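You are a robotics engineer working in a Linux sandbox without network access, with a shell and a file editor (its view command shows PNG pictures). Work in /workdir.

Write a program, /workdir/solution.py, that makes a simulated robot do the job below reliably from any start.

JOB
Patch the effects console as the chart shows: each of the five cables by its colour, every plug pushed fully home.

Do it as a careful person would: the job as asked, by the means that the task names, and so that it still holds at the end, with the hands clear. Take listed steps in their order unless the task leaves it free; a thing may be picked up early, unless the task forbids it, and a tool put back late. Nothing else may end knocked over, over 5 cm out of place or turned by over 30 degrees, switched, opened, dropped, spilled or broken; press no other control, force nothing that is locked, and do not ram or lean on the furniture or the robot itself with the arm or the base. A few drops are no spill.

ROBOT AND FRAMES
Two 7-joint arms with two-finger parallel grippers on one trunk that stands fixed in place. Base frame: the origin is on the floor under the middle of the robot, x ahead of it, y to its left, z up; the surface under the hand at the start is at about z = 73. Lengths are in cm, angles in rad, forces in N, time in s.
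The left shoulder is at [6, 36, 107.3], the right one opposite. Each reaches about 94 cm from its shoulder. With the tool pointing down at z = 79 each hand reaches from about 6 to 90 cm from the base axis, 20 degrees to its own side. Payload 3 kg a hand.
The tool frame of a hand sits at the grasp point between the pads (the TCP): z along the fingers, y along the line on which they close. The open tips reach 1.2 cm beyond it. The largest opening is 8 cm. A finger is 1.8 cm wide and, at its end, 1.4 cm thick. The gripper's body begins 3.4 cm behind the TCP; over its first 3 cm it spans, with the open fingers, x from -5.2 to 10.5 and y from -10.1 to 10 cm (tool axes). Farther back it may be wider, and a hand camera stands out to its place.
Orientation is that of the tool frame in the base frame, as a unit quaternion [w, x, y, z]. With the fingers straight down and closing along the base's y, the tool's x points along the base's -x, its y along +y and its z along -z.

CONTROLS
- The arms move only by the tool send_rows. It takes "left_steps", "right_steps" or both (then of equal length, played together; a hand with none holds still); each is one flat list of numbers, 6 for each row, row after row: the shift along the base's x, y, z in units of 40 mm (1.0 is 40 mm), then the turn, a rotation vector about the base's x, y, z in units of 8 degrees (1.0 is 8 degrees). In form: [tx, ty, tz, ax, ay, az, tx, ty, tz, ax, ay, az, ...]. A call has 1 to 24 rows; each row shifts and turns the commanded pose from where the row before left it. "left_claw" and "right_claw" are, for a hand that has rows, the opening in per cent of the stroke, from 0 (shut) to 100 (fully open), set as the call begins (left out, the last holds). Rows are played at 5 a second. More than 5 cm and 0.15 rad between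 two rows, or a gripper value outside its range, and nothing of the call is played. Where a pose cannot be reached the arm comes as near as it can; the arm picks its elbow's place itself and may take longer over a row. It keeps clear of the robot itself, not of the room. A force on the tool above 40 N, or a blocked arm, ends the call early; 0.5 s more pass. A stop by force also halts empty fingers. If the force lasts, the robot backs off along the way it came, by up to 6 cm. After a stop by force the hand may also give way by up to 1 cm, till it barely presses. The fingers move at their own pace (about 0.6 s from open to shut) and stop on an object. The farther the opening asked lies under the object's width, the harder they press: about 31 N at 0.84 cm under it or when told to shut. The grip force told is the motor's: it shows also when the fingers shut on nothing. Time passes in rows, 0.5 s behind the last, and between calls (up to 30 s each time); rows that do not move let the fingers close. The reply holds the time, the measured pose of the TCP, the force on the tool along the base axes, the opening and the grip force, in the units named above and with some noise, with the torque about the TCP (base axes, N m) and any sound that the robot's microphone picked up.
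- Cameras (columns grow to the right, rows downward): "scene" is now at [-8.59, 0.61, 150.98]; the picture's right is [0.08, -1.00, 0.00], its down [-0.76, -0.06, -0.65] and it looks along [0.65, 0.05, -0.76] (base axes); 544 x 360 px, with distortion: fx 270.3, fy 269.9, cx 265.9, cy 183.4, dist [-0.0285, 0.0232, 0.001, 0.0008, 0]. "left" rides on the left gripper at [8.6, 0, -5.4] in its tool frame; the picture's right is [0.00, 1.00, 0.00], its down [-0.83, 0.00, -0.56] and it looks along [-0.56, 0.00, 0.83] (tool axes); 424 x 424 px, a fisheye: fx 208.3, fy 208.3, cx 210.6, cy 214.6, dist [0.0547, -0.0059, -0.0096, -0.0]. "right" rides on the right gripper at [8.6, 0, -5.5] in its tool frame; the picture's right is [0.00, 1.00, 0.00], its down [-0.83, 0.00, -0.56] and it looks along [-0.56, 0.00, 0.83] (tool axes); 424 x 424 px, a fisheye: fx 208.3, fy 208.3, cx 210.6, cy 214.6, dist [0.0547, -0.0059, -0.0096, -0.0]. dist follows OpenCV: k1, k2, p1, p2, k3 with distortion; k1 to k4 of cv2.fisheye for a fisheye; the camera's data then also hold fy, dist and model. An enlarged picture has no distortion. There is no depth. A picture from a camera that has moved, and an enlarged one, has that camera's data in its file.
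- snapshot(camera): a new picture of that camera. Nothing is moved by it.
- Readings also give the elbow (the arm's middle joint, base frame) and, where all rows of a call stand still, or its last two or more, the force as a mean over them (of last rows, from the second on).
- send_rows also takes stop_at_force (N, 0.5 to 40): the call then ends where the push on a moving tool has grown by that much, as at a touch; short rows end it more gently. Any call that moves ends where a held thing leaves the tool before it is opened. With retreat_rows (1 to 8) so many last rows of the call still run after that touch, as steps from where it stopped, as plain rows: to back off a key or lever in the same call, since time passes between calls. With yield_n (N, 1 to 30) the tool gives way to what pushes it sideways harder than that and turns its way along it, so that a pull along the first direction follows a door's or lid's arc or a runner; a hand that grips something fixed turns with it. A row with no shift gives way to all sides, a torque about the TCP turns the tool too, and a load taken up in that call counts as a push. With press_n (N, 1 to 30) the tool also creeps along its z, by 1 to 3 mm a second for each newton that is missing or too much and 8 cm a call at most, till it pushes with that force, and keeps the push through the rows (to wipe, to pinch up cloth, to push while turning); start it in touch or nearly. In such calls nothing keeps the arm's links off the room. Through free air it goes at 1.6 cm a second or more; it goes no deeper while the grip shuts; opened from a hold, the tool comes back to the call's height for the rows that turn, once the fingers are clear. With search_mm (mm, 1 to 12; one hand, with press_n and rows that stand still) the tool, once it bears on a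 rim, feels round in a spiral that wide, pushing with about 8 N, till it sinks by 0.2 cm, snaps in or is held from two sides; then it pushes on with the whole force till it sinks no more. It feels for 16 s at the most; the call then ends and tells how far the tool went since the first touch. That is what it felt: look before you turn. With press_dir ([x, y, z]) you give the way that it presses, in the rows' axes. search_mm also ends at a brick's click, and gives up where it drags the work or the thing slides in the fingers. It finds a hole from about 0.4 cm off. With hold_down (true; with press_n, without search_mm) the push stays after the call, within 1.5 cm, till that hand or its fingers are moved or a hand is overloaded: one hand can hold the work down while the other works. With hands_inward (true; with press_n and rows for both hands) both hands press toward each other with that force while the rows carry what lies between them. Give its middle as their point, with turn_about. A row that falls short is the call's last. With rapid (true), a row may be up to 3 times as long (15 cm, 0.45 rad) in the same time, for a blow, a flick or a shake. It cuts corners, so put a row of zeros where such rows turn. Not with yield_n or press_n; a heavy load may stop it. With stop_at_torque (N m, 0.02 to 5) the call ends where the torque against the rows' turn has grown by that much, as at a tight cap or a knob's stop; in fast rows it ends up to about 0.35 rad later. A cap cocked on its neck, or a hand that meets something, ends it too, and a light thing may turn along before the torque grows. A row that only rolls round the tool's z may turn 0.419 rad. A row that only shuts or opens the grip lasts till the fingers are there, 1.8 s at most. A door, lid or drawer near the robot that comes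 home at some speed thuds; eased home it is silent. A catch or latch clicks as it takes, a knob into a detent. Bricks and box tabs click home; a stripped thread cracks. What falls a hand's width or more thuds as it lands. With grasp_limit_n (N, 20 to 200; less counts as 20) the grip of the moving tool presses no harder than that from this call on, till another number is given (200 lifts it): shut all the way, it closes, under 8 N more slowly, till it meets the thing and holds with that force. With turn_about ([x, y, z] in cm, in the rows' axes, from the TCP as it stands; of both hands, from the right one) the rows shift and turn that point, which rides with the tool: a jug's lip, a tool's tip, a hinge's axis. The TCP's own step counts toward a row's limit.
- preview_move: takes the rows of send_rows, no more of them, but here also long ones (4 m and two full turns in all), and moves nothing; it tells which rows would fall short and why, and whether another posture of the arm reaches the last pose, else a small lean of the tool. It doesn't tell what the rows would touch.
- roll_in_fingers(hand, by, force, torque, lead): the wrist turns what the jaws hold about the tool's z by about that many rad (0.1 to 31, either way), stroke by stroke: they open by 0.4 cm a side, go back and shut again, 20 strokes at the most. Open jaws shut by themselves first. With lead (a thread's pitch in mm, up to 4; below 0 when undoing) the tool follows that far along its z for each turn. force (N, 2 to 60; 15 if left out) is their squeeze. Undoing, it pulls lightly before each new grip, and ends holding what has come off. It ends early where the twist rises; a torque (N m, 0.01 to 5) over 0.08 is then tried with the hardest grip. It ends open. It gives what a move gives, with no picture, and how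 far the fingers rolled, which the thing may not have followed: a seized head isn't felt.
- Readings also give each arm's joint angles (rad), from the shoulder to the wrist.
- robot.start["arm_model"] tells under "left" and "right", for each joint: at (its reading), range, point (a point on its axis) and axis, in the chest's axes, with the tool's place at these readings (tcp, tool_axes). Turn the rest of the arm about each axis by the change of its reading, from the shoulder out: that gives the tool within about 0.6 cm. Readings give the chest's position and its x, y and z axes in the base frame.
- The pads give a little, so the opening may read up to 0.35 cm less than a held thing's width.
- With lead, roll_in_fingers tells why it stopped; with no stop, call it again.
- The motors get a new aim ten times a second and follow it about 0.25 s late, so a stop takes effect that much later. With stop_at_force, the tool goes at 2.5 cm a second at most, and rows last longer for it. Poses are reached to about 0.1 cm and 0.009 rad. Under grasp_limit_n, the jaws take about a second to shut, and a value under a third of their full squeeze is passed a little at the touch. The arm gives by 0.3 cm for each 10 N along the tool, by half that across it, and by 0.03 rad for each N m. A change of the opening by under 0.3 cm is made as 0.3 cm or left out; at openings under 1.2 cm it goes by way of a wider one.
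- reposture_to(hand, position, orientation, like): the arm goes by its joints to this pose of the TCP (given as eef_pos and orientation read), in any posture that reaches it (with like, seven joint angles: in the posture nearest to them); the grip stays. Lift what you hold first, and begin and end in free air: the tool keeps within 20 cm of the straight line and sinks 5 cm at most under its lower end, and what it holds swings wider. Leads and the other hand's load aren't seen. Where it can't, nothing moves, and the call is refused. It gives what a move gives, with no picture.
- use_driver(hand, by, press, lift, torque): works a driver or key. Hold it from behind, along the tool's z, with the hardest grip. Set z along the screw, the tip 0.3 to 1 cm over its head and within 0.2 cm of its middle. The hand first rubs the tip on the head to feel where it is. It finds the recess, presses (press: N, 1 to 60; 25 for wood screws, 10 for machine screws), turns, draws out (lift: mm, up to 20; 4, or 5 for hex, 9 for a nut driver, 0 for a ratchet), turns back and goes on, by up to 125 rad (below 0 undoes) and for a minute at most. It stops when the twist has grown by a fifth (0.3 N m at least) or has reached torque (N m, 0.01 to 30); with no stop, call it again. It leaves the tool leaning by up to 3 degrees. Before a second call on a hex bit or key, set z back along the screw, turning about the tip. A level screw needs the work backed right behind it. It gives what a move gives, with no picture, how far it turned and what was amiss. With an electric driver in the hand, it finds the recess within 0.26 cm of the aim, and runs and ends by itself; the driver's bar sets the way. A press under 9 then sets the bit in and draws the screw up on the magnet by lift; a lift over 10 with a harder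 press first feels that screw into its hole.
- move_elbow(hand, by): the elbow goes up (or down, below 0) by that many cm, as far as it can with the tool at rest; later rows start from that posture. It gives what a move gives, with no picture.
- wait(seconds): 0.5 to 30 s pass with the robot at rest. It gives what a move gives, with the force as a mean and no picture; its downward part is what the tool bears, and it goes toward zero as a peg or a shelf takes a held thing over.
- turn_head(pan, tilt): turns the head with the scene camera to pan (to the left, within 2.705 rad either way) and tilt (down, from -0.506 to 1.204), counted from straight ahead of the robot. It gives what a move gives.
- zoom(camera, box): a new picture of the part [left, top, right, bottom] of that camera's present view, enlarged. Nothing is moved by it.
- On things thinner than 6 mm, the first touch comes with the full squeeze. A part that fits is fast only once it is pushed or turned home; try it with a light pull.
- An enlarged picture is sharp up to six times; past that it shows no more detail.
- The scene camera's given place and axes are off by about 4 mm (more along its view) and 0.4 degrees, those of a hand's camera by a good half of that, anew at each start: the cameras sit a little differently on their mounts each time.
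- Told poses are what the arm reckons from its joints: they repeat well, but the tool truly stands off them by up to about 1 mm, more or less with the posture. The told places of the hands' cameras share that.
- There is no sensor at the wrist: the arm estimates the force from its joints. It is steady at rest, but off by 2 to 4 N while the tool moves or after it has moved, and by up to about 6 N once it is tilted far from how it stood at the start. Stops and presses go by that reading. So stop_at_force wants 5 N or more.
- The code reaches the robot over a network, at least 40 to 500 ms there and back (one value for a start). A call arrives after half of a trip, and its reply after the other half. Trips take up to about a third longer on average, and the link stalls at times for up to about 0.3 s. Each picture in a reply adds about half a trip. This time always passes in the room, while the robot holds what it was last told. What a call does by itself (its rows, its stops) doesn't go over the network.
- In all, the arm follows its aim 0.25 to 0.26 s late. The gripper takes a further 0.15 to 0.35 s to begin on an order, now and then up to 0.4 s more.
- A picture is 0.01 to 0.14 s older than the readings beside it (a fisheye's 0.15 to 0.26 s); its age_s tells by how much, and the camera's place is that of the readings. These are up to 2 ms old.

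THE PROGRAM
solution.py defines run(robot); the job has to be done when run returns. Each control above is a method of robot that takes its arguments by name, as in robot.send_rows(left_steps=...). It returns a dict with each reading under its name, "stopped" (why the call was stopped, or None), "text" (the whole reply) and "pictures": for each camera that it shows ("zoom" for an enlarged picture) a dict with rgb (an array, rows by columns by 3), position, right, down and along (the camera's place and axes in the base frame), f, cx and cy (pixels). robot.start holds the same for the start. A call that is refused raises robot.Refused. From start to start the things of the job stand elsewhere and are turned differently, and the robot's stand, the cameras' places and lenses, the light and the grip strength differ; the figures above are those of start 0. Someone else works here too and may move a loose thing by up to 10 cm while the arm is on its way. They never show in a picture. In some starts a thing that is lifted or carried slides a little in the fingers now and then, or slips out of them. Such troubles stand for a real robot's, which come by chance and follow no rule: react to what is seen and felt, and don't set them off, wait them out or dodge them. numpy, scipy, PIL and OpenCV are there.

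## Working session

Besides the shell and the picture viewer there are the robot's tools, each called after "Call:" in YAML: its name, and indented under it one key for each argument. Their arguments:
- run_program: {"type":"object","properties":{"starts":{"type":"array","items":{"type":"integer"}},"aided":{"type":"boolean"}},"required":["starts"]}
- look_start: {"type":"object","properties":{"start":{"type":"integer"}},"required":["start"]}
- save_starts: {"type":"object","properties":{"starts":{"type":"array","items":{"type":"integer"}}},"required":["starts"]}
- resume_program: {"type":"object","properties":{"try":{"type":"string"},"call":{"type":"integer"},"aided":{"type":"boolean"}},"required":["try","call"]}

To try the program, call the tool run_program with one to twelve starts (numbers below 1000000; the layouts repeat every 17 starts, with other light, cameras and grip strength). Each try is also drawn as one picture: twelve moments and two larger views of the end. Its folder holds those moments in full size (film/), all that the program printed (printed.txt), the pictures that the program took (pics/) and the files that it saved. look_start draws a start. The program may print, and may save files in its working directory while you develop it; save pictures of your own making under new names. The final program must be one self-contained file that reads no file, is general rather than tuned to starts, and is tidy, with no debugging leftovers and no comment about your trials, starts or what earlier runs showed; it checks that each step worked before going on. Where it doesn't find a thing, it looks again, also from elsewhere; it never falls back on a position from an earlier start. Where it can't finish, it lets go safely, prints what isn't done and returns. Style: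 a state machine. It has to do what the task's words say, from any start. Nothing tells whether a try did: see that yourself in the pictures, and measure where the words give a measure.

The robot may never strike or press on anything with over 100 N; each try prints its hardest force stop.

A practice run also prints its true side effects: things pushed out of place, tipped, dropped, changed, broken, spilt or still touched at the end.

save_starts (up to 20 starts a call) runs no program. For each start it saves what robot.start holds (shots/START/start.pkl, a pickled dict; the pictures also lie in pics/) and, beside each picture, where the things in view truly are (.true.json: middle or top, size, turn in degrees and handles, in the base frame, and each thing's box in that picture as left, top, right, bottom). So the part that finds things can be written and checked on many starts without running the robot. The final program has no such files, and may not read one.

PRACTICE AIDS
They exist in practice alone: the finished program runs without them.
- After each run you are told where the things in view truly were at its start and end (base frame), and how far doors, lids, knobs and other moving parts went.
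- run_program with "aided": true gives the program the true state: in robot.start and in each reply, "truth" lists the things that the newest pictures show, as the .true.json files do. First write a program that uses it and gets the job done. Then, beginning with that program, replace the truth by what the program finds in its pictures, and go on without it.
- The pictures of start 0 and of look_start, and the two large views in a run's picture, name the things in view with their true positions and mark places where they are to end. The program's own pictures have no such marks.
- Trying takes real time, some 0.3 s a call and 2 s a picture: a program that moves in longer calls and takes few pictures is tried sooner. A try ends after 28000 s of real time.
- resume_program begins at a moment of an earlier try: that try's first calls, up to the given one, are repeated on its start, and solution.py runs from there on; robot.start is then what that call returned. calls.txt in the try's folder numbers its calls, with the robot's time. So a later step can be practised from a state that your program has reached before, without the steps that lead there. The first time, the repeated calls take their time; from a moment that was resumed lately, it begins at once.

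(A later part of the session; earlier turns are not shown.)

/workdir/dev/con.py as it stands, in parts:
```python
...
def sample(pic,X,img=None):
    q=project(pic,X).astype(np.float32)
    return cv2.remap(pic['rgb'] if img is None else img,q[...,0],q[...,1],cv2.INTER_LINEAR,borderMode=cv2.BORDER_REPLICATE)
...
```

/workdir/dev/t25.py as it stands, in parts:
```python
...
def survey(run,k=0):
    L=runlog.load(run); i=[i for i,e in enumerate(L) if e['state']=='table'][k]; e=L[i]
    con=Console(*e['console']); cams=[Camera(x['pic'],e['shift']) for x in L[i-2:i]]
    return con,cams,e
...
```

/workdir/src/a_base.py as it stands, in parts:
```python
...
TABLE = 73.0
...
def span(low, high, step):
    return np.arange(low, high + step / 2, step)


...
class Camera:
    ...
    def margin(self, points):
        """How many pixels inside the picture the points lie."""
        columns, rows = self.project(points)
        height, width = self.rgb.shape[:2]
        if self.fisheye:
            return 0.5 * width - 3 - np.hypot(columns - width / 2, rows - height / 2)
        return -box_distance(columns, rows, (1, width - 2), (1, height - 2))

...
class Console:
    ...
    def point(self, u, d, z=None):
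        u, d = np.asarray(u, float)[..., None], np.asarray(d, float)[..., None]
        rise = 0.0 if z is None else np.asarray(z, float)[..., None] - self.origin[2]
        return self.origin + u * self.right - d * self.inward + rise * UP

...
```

```bash
cd /workdir; cat src/e_arm.py src/f_plan.py
```

```text
# ---------------------------------------------------------------------------- moving the arms

SIDES = {"left": 1, "right": -1}
FINGERS_DOWN = Rotation.from_rotvec([0, np.pi, 0])
REST_POSTURE = [-0.27, -0.55, 0.0, 2.59, 0.0, 1.1, -0.27]
STIFFNESS = 67.0
SNAG_FORCE = 10.0
FINGER_THICKNESS = 1.45
# The lowest parts of a hand above its fingers, as (ahead, left, up) from the grasp point.
HAND_UNDERSIDE = np.array([(*p, 3.4) for p in patch(span(-3.2, 3.2, 1.6), span(-10.1, 10.1, 1.01))]
                          + [(*p, 3.4) for p in patch([5.2], [-1.3, 0, 1.3])]
                          + [(*p, 4.3) for p in patch([-11, -9, -7.5], [-2, 0, 2])])


class Hindered(Exception):
    """A move did not get where it was to go."""


@dataclass(frozen=True, eq=False)
class Pose:
    """A hand's grasp point, the way that it faces and how far it leans back from upright."""
    position: np.ndarray
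    heading: float
    tilt: float

    @property
    def frame(self):
        return Rotation.from_euler("yz", [-self.tilt, self.heading])

    def shifted(self, offset):
        return replace(self, position=self.position + offset)

    def at(self, z):
        return replace(self, position=at_height(self.position, z))


def fingertip_drop(tilt):
    """How far the fingers reach below the grasp point."""
    return 1.2 * np.cos(tilt) + 0.9 * np.abs(np.sin(tilt))


class Link:
    """The robot, with its latest readings and the sounds heard so far."""

    def __init__(self, robot):
        self.robot, self.readings, self.snaps = robot, robot.start, 0

    def call(self, control, **arguments):
        reply = getattr(self.robot, control)(**arguments)
        self.snaps += "snap" in str(reply.get("heard"))
        if "left_eef_pos" in reply:
            self.readings = reply
        return reply

    def snapshot(self, camera, shift=0.0):
        return Camera(self.call("snapshot", camera=camera)["pictures"][camera], shift)

    def zoom(self, camera, box, shift=0.0):
        return Camera(self.call("zoom", camera=camera, box=box)["pictures"]["zoom"], shift)


class Hand:
    def __init__(self, link, name):
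        self.link, self.name, self.side = link, name, SIDES[name]
        self.shoulder = np.array([6, 36 * self.side, 107.3])
        self.rest = Pose(np.array([42, 46 * self.side, 108.0]), 0.0, 0.0)

    def reading(self, name):
        return self.link.readings.get(f"{self.name}_{name}")

    def bearing(self, position):
        x, y, _ = position - self.shoulder
        return np.arctan2(y, x)

    @property
    def rotation(self):
        return Rotation.from_quat(np.roll(self.reading("orientation"), -1))

    @property
    def pose(self):
        position = np.array(self.reading("eef_pos"))
        x, y, z = self.rotation.apply([-1, 0, 0])
        by_wrist = self.bearing(position) + self.side * self.reading("joint angles")[-1]
        return Pose(position, by_wrist + wrap(np.arctan2(y, x) - by_wrist), np.arcsin(z))

    @property
    def force(self):
        return np.array(self.reading("mean force") or self.reading("contact_force"))

    @property
    def width(self):
        return self.reading("width")

    def within_wrist_range(self, pose):
        """The pose with its heading counted so that the wrist can turn there."""
        middle = self.bearing(pose.position) - self.side * 49 * DEGREE
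        return replace(pose, heading=middle + wrap(pose.heading - middle))

    def reaches(self, pose):
        axis = pose.frame.apply(UP)
        to_wrist = pose.position + 20.7 * axis - self.shoulder
        along = to_wrist @ axis
        return np.hypot(along, np.linalg.norm(to_wrist - along * axis) - 8.8) < 68.5

    def send(self, rows, opening=None, **options):
        """Plays rows of (shift, turn) and tells why they were stopped, if they were."""
        scale = np.repeat([1 / 4.0, 1 / (8 * DEGREE)], 3)
        if opening is not None:
            options[f"{self.name}_claw"] = float(opening / 8.0 * 100)
        for first in range(0, len(rows), 24):
            options[f"{self.name}_steps"] = (np.array(rows[first:first + 24]) * scale).ravel().tolist()
            stopped = self.link.call("send_rows", **options)["stopped"]
            if stopped:
                return stopped
        return None

    def rows_through(self, poses, step):
        rows, start, rotation = [], self.pose, self.rotation
        for pose in map(self.within_wrist_range, poses):
            shift, turn, lean = (pose.position - start.position, pose.heading - start.heading,
                                 pose.tilt - start.tilt)
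            count = int(max(np.linalg.norm(shift) / step,
                            np.hypot(turn, lean) / min(0.05 * step, 0.12))) + 1
            for share in np.arange(1, count + 1) / count:
                following = Pose(pose.position, start.heading + share * turn,
                                 start.tilt + share * lean).frame * FINGERS_DOWN
                rows.append(np.r_[shift / count, (following * rotation.inv()).as_rotvec()])
                rotation = following
            start = pose
        return rows + [np.zeros(6)]

    def move(self, *poses, step=4.0, opening=None, **options):
        """Goes through the poses at `step` cm a row."""
        for _ in range(3):
            stopped = self.send(self.rows_through(poses, step), opening, **options)
            if stopped:
                raise Hindered(stopped)
            if np.linalg.norm(self.pose.position - poses[-1].position) < 0.4:
                return
            poses = poses[-1:]
        raise Hindered(f"the {self.name} hand does not reach {np.round(poses[-1].position)}")

    def move_warily(self, *poses):
        """A move that ends at once where a cable holds the hand back."""
        self.move(*poses, step=2.0, stop_at_force=SNAG_FORCE)

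    def feel_toward(self, pose, force):
        """Goes slowly toward the pose till it touches, and tells how far it stayed off."""
        self.send(self.rows_through([pose], 0.3), stop_at_force=force)
        return np.linalg.norm(self.pose.position - pose.position)

    def nudge(self, shift):
        """A small step of the aim, under load too, with a pause to read the force."""
        stopped = self.send([np.r_[shift, 0, 0, 0], np.zeros(6), np.zeros(6)])
        if stopped:
            raise Hindered(stopped)

    def set_opening(self, opening):
        self.send([np.zeros(6)], opening)

    def go_to_rest(self):
        """Goes out of the head camera's view and sets the elbow upright, for it tends to drift."""
        pose = self.pose
        if np.linalg.norm(pose.position - self.rest.position) > 1:
            high = pose.shifted([-3, 0, 0]).at(max(pose.position[2], CONSOLE_TOP + 8))
            self.move(high, high.shifted([-4, 0, 5]), self.rest)
        if abs(self.reading("joint angles")[2]) > 0.12:
            self.link.call("reposture_to", hand=self.name, position=self.rest.position.tolist(),
                           orientation=[0, 0, 1, 0], like=REST_POSTURE)

    def snapshot(self):
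        return self.link.snapshot(self.name)

    def zoom_on_grip(self):
        """A close look at what the fingers hold and at what lies just ahead of it."""
        start = self.link.robot.start
        tool = Rotation.from_quat(np.roll(start[f"{self.name}_orientation"], -1))
        picture = start["pictures"][self.name]
        aim = start[f"{self.name}_eef_pos"] + tool.apply([-1, 0, 1])
        column, row = Camera(picture).project(aim)
        half = 0.3 * picture["f"]
        box = [column - half, row - 1.15 * half, column + half, row + 0.85 * half]
        return self.link.zoom(self.name, [int(edge) for edge in box])


# --------------------------------------------------------------------------- planning a move

TILTS = np.array([10, 4, 18]) * DEGREE
GRIP_BEHIND = 1.3
CARRY_Z = SOCKET_Z + 2.6


@dataclass(frozen=True, eq=False)
class Grasp:
    hand: Hand
    pose: Pose
    opening: float
    behind: float               # how far behind the plug's middle
    draw_back: float = 0.0      # how far to pull the plug out from under another cable

    @property
    def on_cable(self):
        return self.behind > -PLUG_REAR


@dataclass(frozen=True, eq=False)
class Task:
    """A plug to be put into a socket or, with no socket, to be laid down near `spot`."""
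    plug: Plug
    socket: int = None
    spot: tuple = None


class Table:
    """What a survey has shown: the console, the plugs in its sockets and those lying about."""

    def __init__(self, view, chart, seats):
        self.view, self.console, self.chart, self.seats = view, view.console, chart, seats
        self.open_sockets = {colour: [index for index in pair if index not in seats]
                             for colour, pair in chart.items()}
        self.plugs = {}
        for colour, sockets in self.open_sockets.items():
            found = view.find_plugs(colour, self.seated_bands()) if sockets else []
            self.plugs[colour] = sorted(found[:len(sockets)], key=self.u)

    def seated_bands(self):
        return [self.console.socket(index, PLUG_TIP - PIN_LENGTH - BAND_MIDDLE + gap) + 0.6 * UP
                for index, gap in self.seats.items()]

    def u(self, plug):
        return float(self.console.local(plug.point(-GRIP_BEHIND))[0])

    def d(self, plug):
        return float(self.console.local(plug.point(-GRIP_BEHIND))[1])

    def missing(self):
        return [colour for colour, sockets in self.open_sockets.items()
                if len(self.plugs[colour]) < len(sockets)]

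    def hand_is_clear(self, pose, opening):
        """Whether a hand there keeps off the console, its plugs, the chart and the wall."""
        fingers = [(*p, -1.2) for p in patch([-0.9, 0.9], np.array([-1, 1]) * (opening / 2 + 2.0))]
        points = pose.position + pose.frame.apply(np.vstack([HAND_UNDERSIDE, fingers]))
        (u, d), z = self.console.local(points), points[:, 2]
        hits = (self.console.distance(points) < 0.8) & (z < CONSOLE_TOP + 0.5)
        hits |= d < np.where(np.abs(u) < CONSOLE_HALF_WIDTH + 2, CHART_D, WALL_D) + 1.5
        for index, gap in self.seats.items():
            hits |= ((np.abs(u - SOCKET_U[index]) < 1.2) & (d < 6.2 + gap)
                     & (z < SOCKET_Z + PLUG_RADIUS + 0.15))
        return not hits.any()

    def home_pose(self, socket, behind, tilt):
        position = self.console.socket(socket, PLUG_TIP - PIN_LENGTH + behind) + 0.75 * UP
        return Pose(position, self.console.heading, tilt)

    # Choosing what to do next.

    def next_cable(self, previous):
        """A cable is finished before another is begun; they go from the middle outward."""
        waiting = [colour for colour, plugs in self.plugs.items() if plugs]
        if not waiting:
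            return None
        return min(waiting, key=lambda colour: (
            len(self.plugs[colour]) < len(self.open_sockets[colour]),
            len(self.open_sockets[colour]), colour != previous,
            abs(np.mean([self.u(plug) for plug in self.plugs[colour]]))))

    def tasks_to_make_room(self, colour):
        """Moves for other plugs that lie where this cable is to hang, the outermost first."""
        middle = np.mean([self.u(plug) for plug in self.plugs[colour]])
        tasks = []
        for side, socket in zip((-1, 1), self.chart[colour]):
            others = [plug for other, plugs in self.plugs.items() for plug in plugs
                      if other != colour and self.d(plug) > 2
                      and side * (np.mean([self.u(p) for p in plugs]) - middle) > 0]
            limit, moves = side * SOCKET_U[socket] + 6.0, []
            for plug in sorted(others, key=lambda plug: side * self.u(plug)):
                if side * self.u(plug) >= limit:
                    break
                moves.append(Task(plug, spot=(side * (limit + 2), np.clip(self.d(plug), 12, 16))))
                limit += 6.5
            tasks += moves[-1:]
        return tasks

    def tasks_for(self, colour):
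        """What may be done next for this cable, the most fitting first."""
        plugs, sockets = self.plugs[colour], self.open_sockets[colour]
        beside = [plug for plug in plugs if self.d(plug) < 4 and abs(self.u(plug)) > CONSOLE_HALF_WIDTH]
        if beside:
            return [Task(plug, spot=(self.u(plug), 12.0))
                    for plug in sorted(beside, key=lambda plug: abs(self.u(plug)))]
        if len(plugs) == 1:
            socket = min(sockets, key=lambda index: abs(SOCKET_U[index] - self.u(plugs[0])))
            return [Task(plugs[0], socket)]
        # The plug that moves away from its partner goes first, so that the cable is not twisted.
        spreads = [self.u(plugs[1]) - SOCKET_U[sockets[0]], SOCKET_U[sockets[1]] - self.u(plugs[0])]
        return [Task(plugs[k], sockets[k]) for k in np.argsort(spreads)[::-1]
                if spreads[k] >= min(max(spreads), 9)]

    def halfway(self, task):
        """A move that brings a plug nearer when it cannot go into its socket in one go."""
        u = self.u(task.plug)
        way = np.clip(u, *(SOCKET_U[task.socket] + [-18, 18])) - u
        return Task(task.plug, spot=(u + np.clip(way, -8, 8), 14.0))

    # Choosing where to take hold and where to lay down.

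    def ways_to_hold(self, view, plug, by_cable):
        """(cost, place, heading, opening, behind, half the width between the fingers)."""
        for behind, turn, room in itertools.product(span(0.5, 2.5, 0.4), span(-36, 36, 12) * DEGREE,
                                                    (1.5, 0.9)):
            width = 2 * PLUG_RADIUS / np.cos(turn) + 1.8 * abs(np.tan(turn))
            cost = abs(behind - GRIP_BEHIND) + 4 * abs(turn) + (1.5 - room)
            yield cost, plug.point(-behind), plug.heading + turn, width + room, behind, width / 2
        if by_cable:
            for (back, place, heading), turn in itertools.product(view.follow_cable(plug),
                                                                  (0, -25 * DEGREE, 25 * DEGREE)):
                width = 0.5 / np.cos(turn) + 1.8 * abs(np.tan(turn))
                cost = 6 + 0.4 * abs(back - 2) + 4 * abs(turn)
                yield cost, place, heading + turn, width + 1.4, back - PLUG_REAR, width / 2

    def plan_grasp(self, view, task, hands, failures, crowding):
        """The best way to take the task's plug, or None.

        The fingers never close around a cable of another colour; how much else may lie under
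        them is given by `crowding`.
        """
        def total_cost(way):
            return way[0] + 3 * sum(np.exp(-apart(way[1], place) ** 2) for place in failures)

        plug, foreign = task.plug, view.other_cables(task.plug.colour)
        crossed = view.at(foreign, lay_out(plug.centre, plug.heading, patch(span(0, 4, 0.2), [-1, 1])))
        draw_back = 4.5 * (crossed.max() > 0.5)
        goal_u = task.spot[0] if task.socket is None else SOCKET_U[task.socket] + 4
        hands = sorted(hands, key=lambda hand: hand.side * goal_u)
        for way in sorted(self.ways_to_hold(view, plug, task.socket is None), key=total_cost):
            _, place, heading, opening, behind, half_width = way
            if total_cost(way) > 7 and task.socket is not None:
                return None

            def most(image, ahead, inner):
                beside = np.linspace(half_width + inner, opening / 2 + FINGER_THICKNESS + 0.1, 12)
                footprint = patch(span(-1, ahead, 0.2), np.r_[beside, -beside])
                return view.at(image, lay_out(place, heading, footprint)).max()

            if most(view.clutter + ~view.seen, 1.0, 0.45) > crowding or most(foreign, 1.8, 0.1) > 0.4:
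                continue
            for tilt, hand in itertools.product(TILTS, hands):
                clearance = 0.08 if behind > -PLUG_REAR else 0.16
                pose = Pose(at_height(place, TABLE + clearance + fingertip_drop(tilt)), heading, tilt)
                goal = pose if task.socket is None else self.home_pose(task.socket, behind, tilt)
                if hand.reaches(pose) and hand.reaches(goal) and self.hand_is_clear(pose, opening):
                    return Grasp(hand, pose, opening, behind, draw_back)
        return None

    def plan_laying(self, plug, grasp, spot):
        """The hand's pose that lays the plug on a free place near the spot, beside its partner."""
        u, d = combinations(spot[0] + span(-14, 14, 1), span(9, 25, 1))
        places = self.console.point(u, d, TABLE + PLUG_RADIUS)
        headings = np.full(len(u), self.console.heading)
        others = np.maximum(self.view.clutter - 0.8 * self.view.colours[plug.colour], 0)
        cost = np.abs(u - spot[0]) + 0.5 * np.abs(d - spot[1])
        for weight, area in ((40, patch(span(-3, 5.5, 0.5), span(-3.2, 3.2, 0.4))),
                             (100, patch(span(-1.5, 2.1, 0.3), span(-3, 3, 0.3))),
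                             (60, patch(span(-3, 5.5, 0.25), span(-0.8, 0.8, 0.4)))):
            cost += weight * self.view.at(others, lay_out(places, headings, area)).mean(-1)

        # A loose partner may have been dragged toward where the hand is now.
        hand_u = self.console.local(grasp.hand.pose.position)[0]
        partners = [(self.u(other), np.clip(self.u(other), hand_u - 16, hand_u + 16), 4.5, np.inf)
                    for other in self.plugs[plug.colour] if other is not plug]
        partners += [(SOCKET_U[index], SOCKET_U[index], 6.0, 24.0)
                     for index in self.chart[plug.colour] if index in self.seats]
        for was_at, is_at, least, most in partners:
            spread = (u - is_at) * np.sign(self.u(plug) - was_at)
            cost += 4 * np.maximum(least - spread, 0) + 4 * np.maximum(spread - most, 0)
        for best in np.argsort(cost):
            position = self.console.point(u[best], d[best] + grasp.behind - GRIP_BEHIND,
                                          grasp.pose.position[2] + 0.05)
            pose = Pose(position, self.console.heading, grasp.pose.tilt)
            if grasp.hand.reaches(pose) and self.hand_is_clear(pose, 2.4):
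                return pose
        return grasp.pose

    def plan_braces(self, hand, socket):
        """Poses in which that hand can hold the console down, clear of the one at the socket."""
        for tilt, d in ((18 * DEGREE, -2.3), (32 * DEGREE, -1.9)):
            for spacing in span(22, 44, 2):
                u = np.clip(SOCKET_U[socket] - hand.side * spacing, -23.5, 23.5)
                pose = Pose(self.console.point(u, d, CONSOLE_TOP + fingertip_drop(tilt)),
                            self.console.heading, tilt)
                if abs(u - SOCKET_U[socket]) > 21 and hand.reaches(pose):
                    yield pose
                    break
```

```bash
cd /workdir; cat src/g_job.py
```

```text
# -------------------------------------------------------------------------- the state machine

MOST_PICKS = 60
MOST_MISHAPS = 25
MOST_PRESSES = 4
BRACE_FORCE = 30.0
PUSH_FORCE = 33.0
# Offsets (right, up) to try in turn when the pin does not find its hole.
PROBES = [(0, 0), (0, 0.13), (0, -0.13), (0.12, 0), (-0.12, 0), (0, 0.27), (0, -0.27)]


class State(Enum):
    FIND_CONSOLE = auto()
    READ_CHART = auto()
    CALIBRATE = auto()
    SURVEY = auto()
    SEARCH = auto()
    CHOOSE = auto()
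    HOVER = auto()
    GRASP = auto()
    CHECK_GRIP = auto()
    LEVEL = auto()
    LAY_DOWN = auto()
    CARRY = auto()
    BRACE = auto()
    ENTER = auto()
    PUSH = auto()
    GET_BEHIND = auto()
    PRESS_HOME = auto()
    RELEASE = auto()
    UNHOOK = auto()
    RECOVER = auto()
    GIVE_UP = auto()
    DONE = auto()


class Patching:
    """Each state is the method of the same name; it returns the state that follows."""

    def __init__(self, robot):
        self.link = Link(robot)
        self.hands = [Hand(self.link, name) for name in SIDES]
        self.head, self.head_shift = None, 0.0
        self.console = self.looks = self.chart = self.table = None
        self.seats = {}             # socket: how far short of home its plug looks
        self.snapped = set()        # sockets whose plug was heard to snap home
        self.presses = Counter()    # socket: how often its plug was pressed from behind
        self.failures = []          # places where taking hold went wrong
        self.picks = self.mishaps = 0
        self.tries = Counter()      # state: how often it was entered for the present plug
        self.colour = self.task = self.hold = self.wood = None
        self.target = self.home = self.idle_force = self.released_at = None

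    def run(self):
        state = State.FIND_CONSOLE
        while state is not State.DONE:
            self.tries[state] += 1
            try:
                state = getattr(self, state.name.lower())()
            except (Hindered, self.link.robot.Refused) as trouble:
                print(f"{state.name}: {trouble}")
                self.mishaps += 1
                if state is State.GIVE_UP:
                    return
                state = State.RECOVER if self.mishaps < MOST_MISHAPS else State.GIVE_UP

    @property
    def hand(self):
        return self.hold.hand

    @property
    def helper(self):
        return next(hand for hand in self.hands if hand is not self.hand)

    # Looking.

    def head_zoom(self, u_range, d_range, z_range):
        corners = self.console.point(*combinations(u_range, d_range, z_range))
        box = self.head.box_around(corners - self.head_shift)
        return self.link.zoom("scene", box, self.head_shift)

    def look_at_console(self):
        """A close picture of the console, or None. Updates its pose, for it may be moved."""
        for from_scratch in (False, True):
            guess = self.console
            if from_scratch or guess is None:
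                self.head = self.link.snapshot("scene")
                guess = find_console(Camera(self.head.data, self.head_shift))
                if guess is None:
                    return None
            self.console = guess
            camera = self.head_zoom((-28, 28), (-8, 10), (TABLE, CONSOLE_TOP))
            console = fit_console(camera, guess, self.looks)
            if console is not None:
                self.console = console
                return camera
        return None

    def find_console(self):
        for hand in self.hands:
            hand.go_to_rest()
        for pan, tilt in ((None, None), (0.0, 0.75), (0.5, 0.75), (-0.5, 0.75)):
            if pan is not None:
                self.link.call("turn_head", pan=pan, tilt=tilt)
                self.console = None
            camera = self.look_at_console()
            if camera is not None:
                self.looks = self.looks or remember_looks(camera, self.console)
                return State.READ_CHART if self.chart is None else State.SURVEY
        return State.GIVE_UP

    def read_chart(self):
        for half_width, top in ((28, 42), (22, 38), (40, 50)):
            camera = self.head_zoom((-half_width, half_width), (WALL_D,),
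                                    (CONSOLE_TOP + 10, CONSOLE_TOP + top))
            self.chart = read_chart(camera, self.console)
            if self.chart is not None:
                return State.CALIBRATE
            self.link.call("turn_head", pan=self.link.readings["head pan, tilt"][0], tilt=0.7)
            self.console = None
            if self.look_at_console() is None:
                break
        return State.GIVE_UP

    def calibrate(self):
        """Shifts the head camera's place so that it sees the console where the hands do."""
        seen = []
        for hand in self.hands:
            pose = Pose(self.console.point(-8 * hand.side, 10, CONSOLE_TOP + 5),
                        self.console.heading, TILTS[0])
            hand.move(pose.shifted(8 * UP), pose, opening=0)
            seen.append(fit_console(hand.snapshot(), self.console, self.looks))
            hand.go_to_rest()
        shifts = [at_height(console.origin - self.console.origin, 0) for console in seen if console]
        if shifts:
            self.head_shift = self.head_shift + np.mean(shifts, 0)
        return State.SURVEY

    def survey(self):
        for hand in self.hands:
            hand.go_to_rest()
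        self.hold = None
        camera = self.look_at_console()
        if camera is None:
            self.mishaps += 1
            return State.FIND_CONSOLE if self.mishaps < MOST_MISHAPS else State.GIVE_UP
        for index in self.seats:
            gap = measure_seat(camera, self.console, index)
            if gap is not None:
                self.seats[index] = gap
        self.table = self.table_from([self.head_zoom(u_range, (-6, 28), (TABLE,))
                                      for u_range in ((-52, 2), (-2, 52))])
        return State.SEARCH if self.table.missing() else State.CHOOSE

    def table_from(self, cameras):
        return Table(TopView(cameras, self.console, (-56, 56), (-12, 34)), self.chart, self.seats)

    def search(self):
        """Looks for missing plugs from above, with the hand cameras."""
        cameras = []
        for hand in self.hands:
            for u in (-40, -14):
                pose = Pose(self.console.point(u * hand.side, 7, TABLE + 22),
                            self.console.heading, TILTS[0])
                if hand.reaches(pose):
                    hand.move(pose)
                    cameras.append(hand.snapshot())
            hand.go_to_rest()
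        table = self.table_from(cameras)
        if len(table.missing()) < len(self.table.missing()):
            self.table = table
        return State.CHOOSE

    # Deciding.

    def is_home(self, socket):
        """A plug is home when it has snapped in, or looks so after being pressed again and again."""
        if socket in self.snapped:
            return self.seats[socket] < 0.5
        return self.presses[socket] >= MOST_PRESSES and self.seats[socket] < 0.1

    def choose(self):
        table = self.table
        short = [socket for socket in self.seats if not self.is_home(socket)]
        if not short and not any(table.open_sockets.values()):
            print("All five cables are patched.")
            return State.DONE
        self.picks += 1
        self.tries.clear()
        if self.picks > MOST_PICKS:
            return State.GIVE_UP
        for socket in short:
            if self.presses[socket] < MOST_PRESSES:
                self.task = Task(None, socket)
                return State.GET_BEHIND
        self.colour = table.next_cable(self.colour)
        if self.colour is None:
            return State.GIVE_UP
        tasks = table.tasks_for(self.colour)
        tasks += [table.halfway(task) for task in tasks if task.socket is not None]
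        if len(table.open_sockets[self.colour]) == 2:
            tasks = table.tasks_to_make_room(self.colour) + tasks
        return State.HOVER if self.take_on(table.view, tasks, self.hands) else State.GIVE_UP

    def take_on(self, view, tasks, hands):
        """Takes on the first task whose plug can be gripped, freely if possible."""
        for crowding, task in itertools.product((0.4, np.inf), tasks):
            hold = self.table.plan_grasp(view, task, hands, self.failures, crowding)
            if hold is not None:
                self.task, self.hold = task, hold
                return True
        return False

    # Taking a plug.

    def hover(self):
        """Finds the plug anew from close above and plans the grasp on that picture."""
        hand, planned, plug = self.hand, self.hold.pose, self.task.plug
        band = plug.point(BAND_MIDDLE)
        middle = at_height((planned.position + band) / 2,
                           CONSOLE_TOP + 3.6 + 0.3 * apart(planned.position, band))
        poses = [replace(planned, position=middle + ahead * unit(planned.heading))
                 for ahead in span(-4, 4, 2)[::-1]]
        pose = next((pose for pose in poses
                     if hand.reaches(pose) and self.table.hand_is_clear(pose, 3)),
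                    planned.at(middle[2]))
        hand.move(pose.shifted(6 * UP), pose, opening=self.hold.opening)
        u, d = self.console.local(middle)
        view = TopView([hand.snapshot()], self.console, (u - 16, u + 16), (d - 16, d + 16))
        self.wood = view.wood
        near = [other for other in view.find_plugs(plug.colour, self.table.seated_bands())
                if apart(other.point(BAND_MIDDLE), band) < 2.5]
        if near:
            found = min(near, key=lambda other: apart(other.centre, plug.centre) - 2 * other.score)
            tasks = [replace(self.task, plug=found)]
            if self.task.socket is not None:
                tasks.append(self.table.halfway(tasks[0]))
            if self.take_on(view, tasks, [hand]):
                self.task = replace(self.task, plug=plug)
                return State.GRASP
        self.failures.append(planned.position)
        return State.SURVEY

    def grasp(self):
        hand, hold = self.hand, self.hold
        hand.move(hold.pose.at(hand.pose.position[2]), hold.pose.shifted(2.4 * UP), step=2.5,
                  opening=hold.opening)
        if hand.feel_toward(hold.pose, 8) < 0.3:
            hand.set_opening(0)
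            if (0.12 < hand.width < 0.75) if hold.on_cable else (1.05 < hand.width < 1.55):
                low = hold.pose.shifted(1.2 * UP - hold.draw_back * unit(hold.pose.heading))
                hand.move_warily(hold.pose.shifted(1.2 * UP), low, low.at(CARRY_Z))
                return State.LAY_DOWN if self.task.socket is None else State.CHECK_GRIP
        self.failures.append(hold.pose.position)
        return State.RELEASE

    def look_at_grip(self):
        """A picture of the fingers, and the plug in them if it is held fit for plugging in."""
        pose, camera = self.hand.pose, self.hand.zoom_on_grip()
        expected = pose.position + self.hold.behind * unit(pose.heading) - 0.75 * UP
        held = fit_held_plug(camera, expected, pose.heading, self.wood)
        fit = (held is not None and held.colour == self.task.plug.colour
               and -2 * DEGREE < pose.tilt - held.pitch < 24 * DEGREE)
        return camera, held if fit else None

    def check_grip(self):
        return State.CARRY if self.look_at_grip()[1] else State.LEVEL

    def set_down(self):
        """Brings the held plug down on a free place of the table."""
        hand, here = self.hand, self.hand.pose
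        u, d = self.console.local(here.position)
        pose = self.table.plan_laying(self.task.plug, self.hold, self.task.spot or (u, max(d, 12)))
        hand.move_warily(*self.way_out(), pose.at(CARRY_Z), pose.shifted(3 * UP))
        hand.feel_toward(pose, 12)

    def way_out(self):
        """Poses that take what the hand holds far enough from the console to be turned."""
        pose = self.hand.pose
        tip_d = self.console.local(pose.position)[1] - self.hold.behind - PLUG_TIP
        back = pose.shifted(-max(2.5 - tip_d, 0) * self.console.inward)
        return [back, back.at(CARRY_Z)]

    def level(self):
        """A plug that has swung round in the fingers is set straight against the table."""
        self.unbrace()
        if self.tries[State.LEVEL] > 2:
            self.failures.append(self.hold.pose.position)
            return State.LAY_DOWN
        self.set_down()
        self.hand.move_warily(self.hand.pose.at(CARRY_Z))
        return State.CHECK_GRIP

    def lay_down(self):
        self.unbrace()
        self.set_down()
        return State.RELEASE

    # Putting it into its socket.

    def measure_console(self):
        """Measures the console with the hand's own camera, from higher up if need be."""
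        for _ in range(2):
            camera = self.hand.snapshot()
            self.target = fit_console(camera, self.console, self.looks)
            if self.target is not None:
                return camera
            self.hand.move_warily(self.hand.pose.shifted(3 * UP))
        raise Hindered("the console is not where it was")

    def carry(self):
        home = self.table.home_pose(self.task.socket, self.hold.behind, self.hold.pose.tilt)
        self.hand.move_warily(*self.way_out(),
                              home.shifted(3 * UP - (PIN_LENGTH + 4) * self.console.inward))
        self.measure_console()
        return State.BRACE if self.aim() else State.LEVEL

    def aim(self, close=False):
        """Works out the hand's pose with the plug level and home; tells if it is held well."""
        camera, held = self.look_at_grip()
        if held is None:
            return False
        pose, hole = self.hand.pose, self.target.socket(self.task.socket)
        if close:
            seen, score = find_socket(camera, self.target, self.task.socket, 0.5)
            hole = seen if score > 0.25 else hole
        tip = pose.frame.inv().apply(held.point(PLUG_TIP) - pose.position)
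        level = Pose(hole + PIN_LENGTH * self.target.inward, self.target.heading,
                     pose.tilt - held.pitch)
        self.home = level.shifted(-level.frame.apply(tip))
        return True

    def brace(self):
        """The other hand holds the console down, for a plug takes enough force to shove it."""
        helper, inward = self.helper, self.console.inward
        for pose in self.table.plan_braces(helper, self.task.socket):
            near = pose.shifted(1.2 * UP - 3 * inward)
            helper.move(near.shifted(12 * UP - 4 * inward), near.shifted(1.5 * UP), opening=0)
            helper.move(near, step=1.0)
            if (helper.feel_toward(pose.shifted(0.7 * UP), 8) < 0.3
                    and helper.feel_toward(pose.shifted(0.15 * UP), 8) < 0.3):
                helper.nudge(np.zeros(3))
                idle = helper.force
                for _ in range(12):
                    pull, load = (helper.force - idle) @ inward, (helper.force - idle)[2]
                    if load > BRACE_FORCE - 2:
                        break
                    helper.nudge(-min(0.25, (BRACE_FORCE - load) / STIFFNESS) * UP
                                 - 0.5 * (0.2 * load - pull) / STIFFNESS * inward)
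                break
            helper.move(near, step=1.0)
        return State.PRESS_HOME if self.task.plug is None else State.ENTER

    def unbrace(self):
        helper = self.helper
        if helper.pose.position[2] < CONSOLE_TOP + 4:
            helper.send([np.r_[0.4 * UP, 0, 0, 0]] * 5)
        helper.go_to_rest()

    def short(self):
        return (self.home.position - self.hand.pose.position) @ self.target.inward

    def advance(self, until, most_force):
        """Pushes in step by step, giving way sideways, till a snap or that far short of home.

        Tells whether it got there with no more than the force allowed.
        """
        hand, inward, socket = self.hand, self.target.inward, self.task.socket
        strained = 0
        for _ in range(60):
            force = hand.force - self.idle_force
            push, short = -force @ inward, self.short()
            if socket in self.snapped or short < until:
                return True
            allowed = most_force(short)
            strained = strained + 1 if push > allowed else 0
            if strained > (4 if allowed == PUSH_FORCE else 0):
                break
            step = 0.25 if push < 7 and short > 1.0 else 0.12 if push < 22 else 0.07
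            sideways = 0.01 * np.clip(force + push * inward, -6, 6) * (push > 3)
            self.step_in(step * (push <= allowed) * inward + sideways)
        return False

    def step_in(self, shift):
        snaps = self.link.snaps
        try:
            self.hand.nudge(shift)
        finally:
            if self.link.snaps > snaps:
                self.snapped.add(self.task.socket)
                self.seats[self.task.socket] = 0.0

    def ease_off(self):
        self.step_in((self.hand.force - self.idle_force) / STIFFNESS)

    def enter(self):
        hand, inward = self.hand, self.target.inward
        if self.tries[State.ENTER] > len(PROBES):
            self.failures.append(self.hold.pose.position)
            return State.LAY_DOWN
        hand.move(self.home.shifted(-(PIN_LENGTH + 1.5) * inward), step=1.0, stop_at_force=SNAG_FORCE)
        if not self.aim(close=True):
            return State.LEVEL
        right, up = PROBES[self.tries[State.ENTER] - 1]
        start = self.home.shifted(right * self.target.right + up * UP - (PIN_LENGTH + 0.5) * inward)
        hand.move(start, step=0.3)
        hand.nudge(0.6 * (start.position - hand.pose.position))
        self.idle_force = hand.force
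        if self.advance(until=1.1, most_force=lambda short: 9 if short > 2.1 else 17):
            self.seats.setdefault(self.task.socket, self.short())
            return State.PUSH
        self.ease_off()
        hand.nudge(-(PIN_LENGTH + 0.5 - self.short()) * inward)
        return State.ENTER

    def push(self):
        self.advance(until=-0.6, most_force=lambda short: PUSH_FORCE)
        self.ease_off()
        return State.RELEASE

    def get_behind(self):
        """Sets the fingers behind a plug that is not home, where they cannot slip along it."""
        socket = self.task.socket
        self.presses[socket] += 1
        self.snapped.discard(socket)
        hands = sorted(self.hands, key=lambda hand: hand.side * (SOCKET_U[socket] + 4))
        poses = [self.table.home_pose(socket, GRIP_BEHIND + 1, tilt) for tilt in TILTS]
        self.hold = next((Grasp(hand, pose, 2.3, GRIP_BEHIND + 1)
                          for pose in poses for hand in hands if hand.reaches(pose)), None)
        if self.hold is None:
            return State.CHOOSE
        hand, pose = self.hand, self.hold.pose
        above = pose.shifted(5 * UP - 2 * self.console.inward)
        hand.move(above.shifted(8 * UP), above, opening=self.hold.opening)
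        gap = measure_seat(self.measure_console(), self.target, socket)
        gap, inward = self.seats[socket] if gap is None else gap, self.target.inward
        pose = pose.shifted(self.target.socket(socket) - self.console.socket(socket) - 0.2 * UP)
        place = pose.shifted(-gap * inward)
        hand.move(place.shifted(4 * UP), place.shifted(2.4 * UP), step=1.5)
        if hand.feel_toward(place, 8) > 0.4:
            return State.RELEASE
        hand.set_opening(0)
        if hand.width < 1.0:
            del self.seats[socket]
            return State.RELEASE
        hand.set_opening(2.0)
        self.home = pose.shifted((PLUG_REAR + self.hold.behind - 0.9) * inward)
        hand.move(self.home.shifted(-(gap + 0.6) * inward), step=0.8)
        hand.set_opening(0.6)
        return State.BRACE

    def press_home(self):
        self.hand.nudge(np.zeros(3))
        self.idle_force = self.hand.force
        self.advance(until=-1.0, most_force=lambda short: PUSH_FORCE)
        self.ease_off()
        return State.RELEASE

    def release(self):
        """Lets go and lifts the hand so high that a cable caught on it would be felt."""
        hand = self.hand
        hand.set_opening(max(min(hand.width + 1.15, 2.6), self.hold.opening - 0.6))
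        self.released_at = hand.pose
        if not self.rises_freely():
            return State.UNHOOK
        self.unbrace()
        return State.SURVEY

    def rises_freely(self):
        pose = self.hand.pose
        high = pose.shifted(-4 * self.console.inward).at(SOCKET_Z + 19)
        try:
            self.hand.move_warily(pose.shifted(3.5 * UP), high)
        except Hindered:
            return False
        return True

    # When things go wrong.

    def unhook(self):
        """Goes back down to slacken a cable that has caught on a finger, and twists free."""
        hand, attempt = self.hand, self.tries[State.UNHOOK]
        if attempt > 6:
            return State.GIVE_UP
        self.unbrace()
        low = self.released_at.shifted(2.5 * UP - 3 * self.console.inward)
        hand.move(low, step=1.5, opening=6, stop_at_force=20)
        side = (-1) ** attempt
        turned = replace(low, heading=low.heading + side * 20 * DEGREE * ((attempt + 1) // 2))
        hand.move(turned.shifted(2 * side * self.console.right + 2 * UP), step=1.5, stop_at_force=20)
        return State.SURVEY if self.rises_freely() else State.UNHOOK

    def recover(self):
        if self.hold is None:
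            return State.FIND_CONSOLE if self.chart is None else State.SURVEY
        hand = self.hand
        self.failures.append(self.hold.pose.position)
        holding = 0.12 < hand.width < 1.6 and hand.reading("finger_force") > 10
        if holding and self.task.socket not in self.seats and self.tries[State.RECOVER] < 3:
            if self.tries[State.LAY_DOWN] == 0:
                return State.LAY_DOWN
            hand.feel_toward(hand.pose.at(self.hold.pose.position[2] + 0.1), 8)
        return State.RELEASE if hand.pose.position[2] < CONSOLE_TOP + 8 else State.SURVEY

    def give_up(self):
        if self.chart is None:
            print("Not done: the console or its chart was not found, so nothing is patched.")
        for colour, sockets in (self.chart or {}).items():
            for socket in sockets:
                if socket not in self.seats or not self.is_home(socket):
                    print(f"Not done: the {colour} plug is not home in socket {socket + 1}.")
        if self.hold is not None:
            self.unbrace()
            if self.release() is State.UNHOOK:
                return State.DONE
        for hand in self.hands:
            hand.go_to_rest()
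        return State.DONE


def run(robot):
    Patching(robot).run()
```

```bash
cd /workdir; cat dev/shim.py dev/build.sh dev/brief.sh dev/runlog.py dev/t25.py dev/pack.py; ls dev dev/data; ls runs | tail -20
```

```text
# ======================= development logging only =======================
import pickle as _pk, traceback as _tb
_LOG=[]; _N=[0]; _OUT=open('notes.txt','w')
def _say(*a): print(*a,file=_OUT,flush=True)
_call=Link.call
def _logged(self,control,**a):
    r=_call(self,control,**a); _N[0]+=1
    if r.get('truth') is not None and r.get('pictures'): self.truth=r['truth']
    for k,p in (r.get('pictures') or {}).items():
        _LOG.append(dict(n=_N[0],state=_ST[0],cam=a.get('camera'),kind=k,pic={x:y for x,y in p.items() if x!='rgb'},truth=r.get('truth'),st={x:y for x,y in self.readings.items() if x not in('pictures','truth','text','arm_model')}))
    if r.get('stopped'): _say('      stop',_N[0],r['stopped'][:110],r['left_contact_force'],r['right_contact_force'])
    if r.get('heard'): _say('      heard',_N[0],r['heard'])
    return r
Link.call=_logged
_ST=['']
def _f(x): return np.round(np.asarray(x,float),2).tolist()
_nudge=Hand.nudge; _TR=[]; _J=[None]
def _n(self,shift):
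    try: _nudge(self,shift)
    finally:
      j=_J[0]
      if self is not j.hand: _TR.append(f"<{self.pose.position[2]:.2f}|{self.force[0]:.0f},{self.force[2]:.0f}>")
      else:
        t=j.target; ax=np.array([t.inward,t.right,UP]); e=ax@(self.pose.position-j.home.position); f=ax@(self.force-(j.idle_force if j.idle_force is not None else 0))
        _TR.append(f"[{e[0]:.2f},{e[1]:.2f},{e[2]:.2f}|{-f[0]:.0f},{f[1]:.0f},{f[2]:.0f}]")
Hand.nudge=_n
_fh=fit_held_plug
def fit_held_plug(camera,centre,heading,wood):
    p=_fh(camera,centre,heading,wood); j=_J[0]
    s='None' if p is None else f"{p.colour} {_f(np.array([unit(heading),unit(heading+np.pi/2),UP])@(p.centre-centre))} pitch {p.pitch/DEGREE:.1f} yaw {(p.heading-heading)/DEGREE:.1f}"
    if _ST[0]!='enter':
        if p is None or abs(p.pitch)>4*DEGREE or p.colour!=j.task.plug.colour: _say('      held',_N[0],s)
        return p
    q,sc=find_socket(camera,j.target,j.task.socket,.5)
    _say('      held',_N[0],s,'| hex',_f([(q-j.target.socket(j.task.socket))@j.target.right,(q-j.target.socket(j.task.socket))[2],sc]))
    return p
def _wrap(name):
    fn=getattr(Patching,name)
    def g(self):
        _ST[0]=name; _J[0]=self; n0=_N[0]; _TR.clear(); info=''; r=None
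        try:
            r=fn(self); return r
        finally:
            t=self.table
            if name in('survey','search') and t is not None:
                info=f"con {_f(self.console.origin[:2])} {self.console.heading/DEGREE:.1f} seats "+' '.join(f"{k}:{v:.2f}" for k,v in sorted(self.seats.items()))+' | '+' '.join(f"{c[0]}({t.u(p):.0f},{t.d(p):.0f},{wrap(p.heading-t.console.heading)/DEGREE:.0f},{p.score:.2f})" for c,P in t.plugs.items() for p in P)
                _LOG.append(dict(n=_N[0],state='table',console=(self.console.origin,self.console.heading),shift=self.head_shift,seats=dict(self.seats),chart=self.chart,failures=list(self.failures),colour=self.colour))
            if name in('choose','hover') and r in(State.HOVER,State.GRASP):
                h=self.hold; info=f"{self.task.plug.colour} u{t.u(self.task.plug):.0f} -> {self.task.socket if self.task.socket is not None else _f(self.task.spot)} {h.hand.name} at {_f(self.console.local(h.pose.position))} head {wrap(h.pose.heading-self.console.heading)/DEGREE:.0f} tilt {h.pose.tilt/DEGREE:.0f} open {h.opening:.1f} behind {h.behind:.1f}"+(' DRAW' if h.draw_back else '')
            if name=='grasp': info=f"width {self.hand.width}"
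            if name=='calibrate': info=f"shift {_f(self.head_shift)}"
            if name=='read_chart': info=str(self.chart)
            if name=='carry' and self.target is not None: info=f"target {_f([*self.console.local(self.target.origin),self.target.origin[2]-77,(self.target.heading-self.console.heading)/DEGREE])} {fit_console.last[:2]}"
            if name in('brace','push','press_home'): info=f"helper {_f(self.console.local(self.helper.pose.position))} {self.helper.reading('contact_force')}"
            _say(f"{n0+1}-{_N[0]} t{self.link.readings['time_s']:.0f} {name} -> {r.name if r else 'EXC'} {info}",*_TR)
    setattr(Patching,name,g)
for _s in State:
    if _s is not State.DONE: _wrap(_s.name.lower())
def run(robot):
    j=Patching(robot)
    try: j.run()
    except Exception: _say(_tb.format_exc()); print(_tb.format_exc()[-600:])
    finally:
        _pk.dump(_LOG,open('log.pkl','wb')); print('picks',j.picks,'mishaps',j.mishaps,'failures',len(j.failures),'snapped',len(j.snapped),'t',j.link.readings['time_s'])
#!/bin/bash
cd /workdir; cat src/*.py > dev/all.py
if [ "$1" = clean ]; then grep -v '\.last = ' dev/all.py > solution.py; else cat dev/all.py dev/shim.py > solution.py; fi
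python -c "import ast;ast.parse(open('solution.py').read())" && wc -l solution.py
#!/bin/bash
# brief.sh RUN [from [to]]: only the notable lines
cd /workdir; python dev/notes.py "$@" | sed -e 's/con \[[^]]*\] [-0-9.]* seats//' | grep -vE "check_grip -> CARRY|^ *held [0-9]+ [a-z]+ .*hex|brace -> ENTER|carry -> BRACE|heard [0-9]+ snap|enter -> PUSH|grasp -> (LAY|CHECK)|lay_down -> REL|push -> REL|find_console -> READ|read_chart -> CAL" | sed -E 's/,0\.[0-9]+\)/)/g; s/ [0-9]+:-?0\.0[0-9]//g; s/ tilt 10//; s/ open 2.9//; s/ behind 1.3//; s/the force on the tool changed by as much as was asked.*\] \[/guard [/' | cut -c1-170
import pickle,glob,cv2,numpy as np,sys
def load(run,rgb=True):
    import os
    if not glob.glob(f'/workdir/runs/{run}/pics/*.png') and os.path.exists(f'/workdir/dev/data/{run}.pkl'):
        L=pickle.load(open(f'/workdir/dev/data/{run}.pkl','rb'))
        for e in L:
            if 'jpg' in e: e['pic']['rgb']=cv2.imdecode(np.frombuffer(e['jpg'],np.uint8),1)[...,::-1].copy()
        return L
    L=pickle.load(open(f'/workdir/runs/{run}/log.pkl','rb'))
    P=[e for e in L if 'pic' in e]
    F=[f for f in sorted(glob.glob(f'/workdir/runs/{run}/pics/*.png'),key=lambda f:int(f.split('/')[-1].split('_')[0])) if not f.split('/')[-1].startswith('000_')]
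    assert len(F)>=len(P) or True
    for e,f in zip(P,F):
        e['file']=f
        if rgb: e['pic']['rgb']=cv2.imread(f)[...,::-1].copy()
    return L
def pics(run,rgb=True): return {e['n']:e for e in load(run,rgb) if 'file' in e}
if __name__=='__main__':
    # runlog.py run cols cell n n n ...  -> /tmp/m.png
    P=pics(sys.argv[1]); cols=int(sys.argv[2]); cell=int(sys.argv[3]); ims=[]
    for n in sys.argv[4:]:
        n=min(P,key=lambda k:abs(k-int(n))); i=P[n]['pic']['rgb'][...,::-1].copy(); s=cell/max(i.shape[:2])
        i=cv2.resize(i,None,fx=s,fy=s,interpolation=cv2.INTER_AREA if s<1 else cv2.INTER_CUBIC)
        cv2.putText(i,f"{n} {P[n]['state']}",(3,14),0,0.5,(0,255,255),1); ims.append(i)
    rows=[ims[k:k+cols] for k in range(0,len(ims),cols)]; out=[]
    for r in rows:
        H=max(i.shape[0] for i in r); o=np.zeros((H,cols*cell,3),np.uint8)
        for k,i in enumerate(r): o[:i.shape[0],k*cell:k*cell+i.shape[1]]=i[:,:cell]
        out.append(o)
    cv2.imwrite('/tmp/m.png',np.vstack(out))
import sys; sys.path.insert(0,'dev')
from all import *
import runlog
def survey(run,k=0):
    L=runlog.load(run); i=[i for i,e in enumerate(L) if e['state']=='table'][k]; e=L[i]
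    con=Console(*e['console']); cams=[Camera(x['pic'],e['shift']) for x in L[i-2:i]]
    return con,cams,e
if __name__=='__main__':
    ims=[]
    for s in (0,1,3,4,13,14,15,12):
        con,cams,e=survey(f'021_start{s}')
        u,d=np.meshgrid(span(-44,44,0.11),span(2,35,0.11)); P=con.point(u,d,TABLE+0.3)
        im=np.where((cams[0].margin(P)>cams[1].margin(P))[...,None],cams[0].sample(P),cams[1].sample(P)).astype(np.uint8)[...,::-1].copy()
        cv2.putText(im,str(s),(5,20),0,0.7,(0,255,255),2); ims.append(im)
    cv2.imwrite('/tmp/m.png',np.vstack([np.hstack(ims[k:k+2]) for k in range(0,8,2)]))
"""pack.py RUN...: keeps a run's log with its pictures (as JPEG) in dev/data."""
import sys,pickle,cv2; sys.path.insert(0,'/workdir/dev')
import runlog
for run in sys.argv[1:]:
    run=run.split('/')[-1]; L=runlog.load(run)
    for e in L:
        if 'file' in e: e['jpg']=cv2.imencode('.jpg',e['pic'].pop('rgb')[...,::-1],[cv2.IMWRITE_JPEG_QUALITY,97,cv2.IMWRITE_JPEG_SAMPLING_FACTOR,cv2.IMWRITE_JPEG_SAMPLING_FACTOR_444])[1].tobytes()
    pickle.dump(L,open(f'/workdir/dev/data/{run}.pkl','wb'))
dev:
a.png
aimstat.py
all.py
b.png
brief.sh
build.sh
con.py
data
exp7.py
exp8.py
exp9.py
geo.py
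lib0.py
m.py
m0.png
m1.png
m2.png
mont.py
notes.py
old
pack.py
runlog.py
seats.py
shim.py
show.py
sol_009.py
t1.py
t10.py
t11.py
t12.py
t13.py
t14.py
t15.py
t16.py
t2.py
t20.py
t21.py
t22.py
t23.py
t24.py
t25.py
t3.py
t4.py
t5.py
t6.py
t7.py
t8.py
t9.py

dev/data:
021_start0.pkl
021_start1.pkl
021_start10.pkl
021_start12.pkl
021_start13.pkl
021_start14.pkl
021_start15.pkl
021_start16.pkl
021_start27.pkl
021_start3.pkl
021_start4.pkl
021_start6.pkl
017_start11
017_start2
017_start3
017_start5
017_start8
018_start11
019_start8
020_start2
021_start0
021_start1
021_start10
021_start12
021_start13
021_start14
021_start15
021_start16
021_start27
021_start3
021_start4
021_start6
```

```bash
cd /workdir; cat > dev/t26.py <<'EOF'
import sys; sys.path.insert(0,'dev')
from t25 import *
ims=[]
for s in map(int,sys.argv[1:]):
    con,cams,e=survey(f'021_start{s}')
    u,d=np.meshgrid(span(-44,44,0.07),span(2,35,0.07)); P=con.point(u,d,TABLE+0.3)
    im=np.where((cams[0].margin(P)>cams[1].margin(P))[...,None],cams[0].sample(P),cams[1].sample(P)).astype(np.uint8)[...,::-1].copy()
    cv2.putText(im,str(s),(5,20),0,0.7,(0,255,255),2); ims.append(im)
cv2.imwrite('/tmp/m.png',np.vstack(ims))
EOF
python dev/t26.py 0 3 14
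```

```text
(no output)
```

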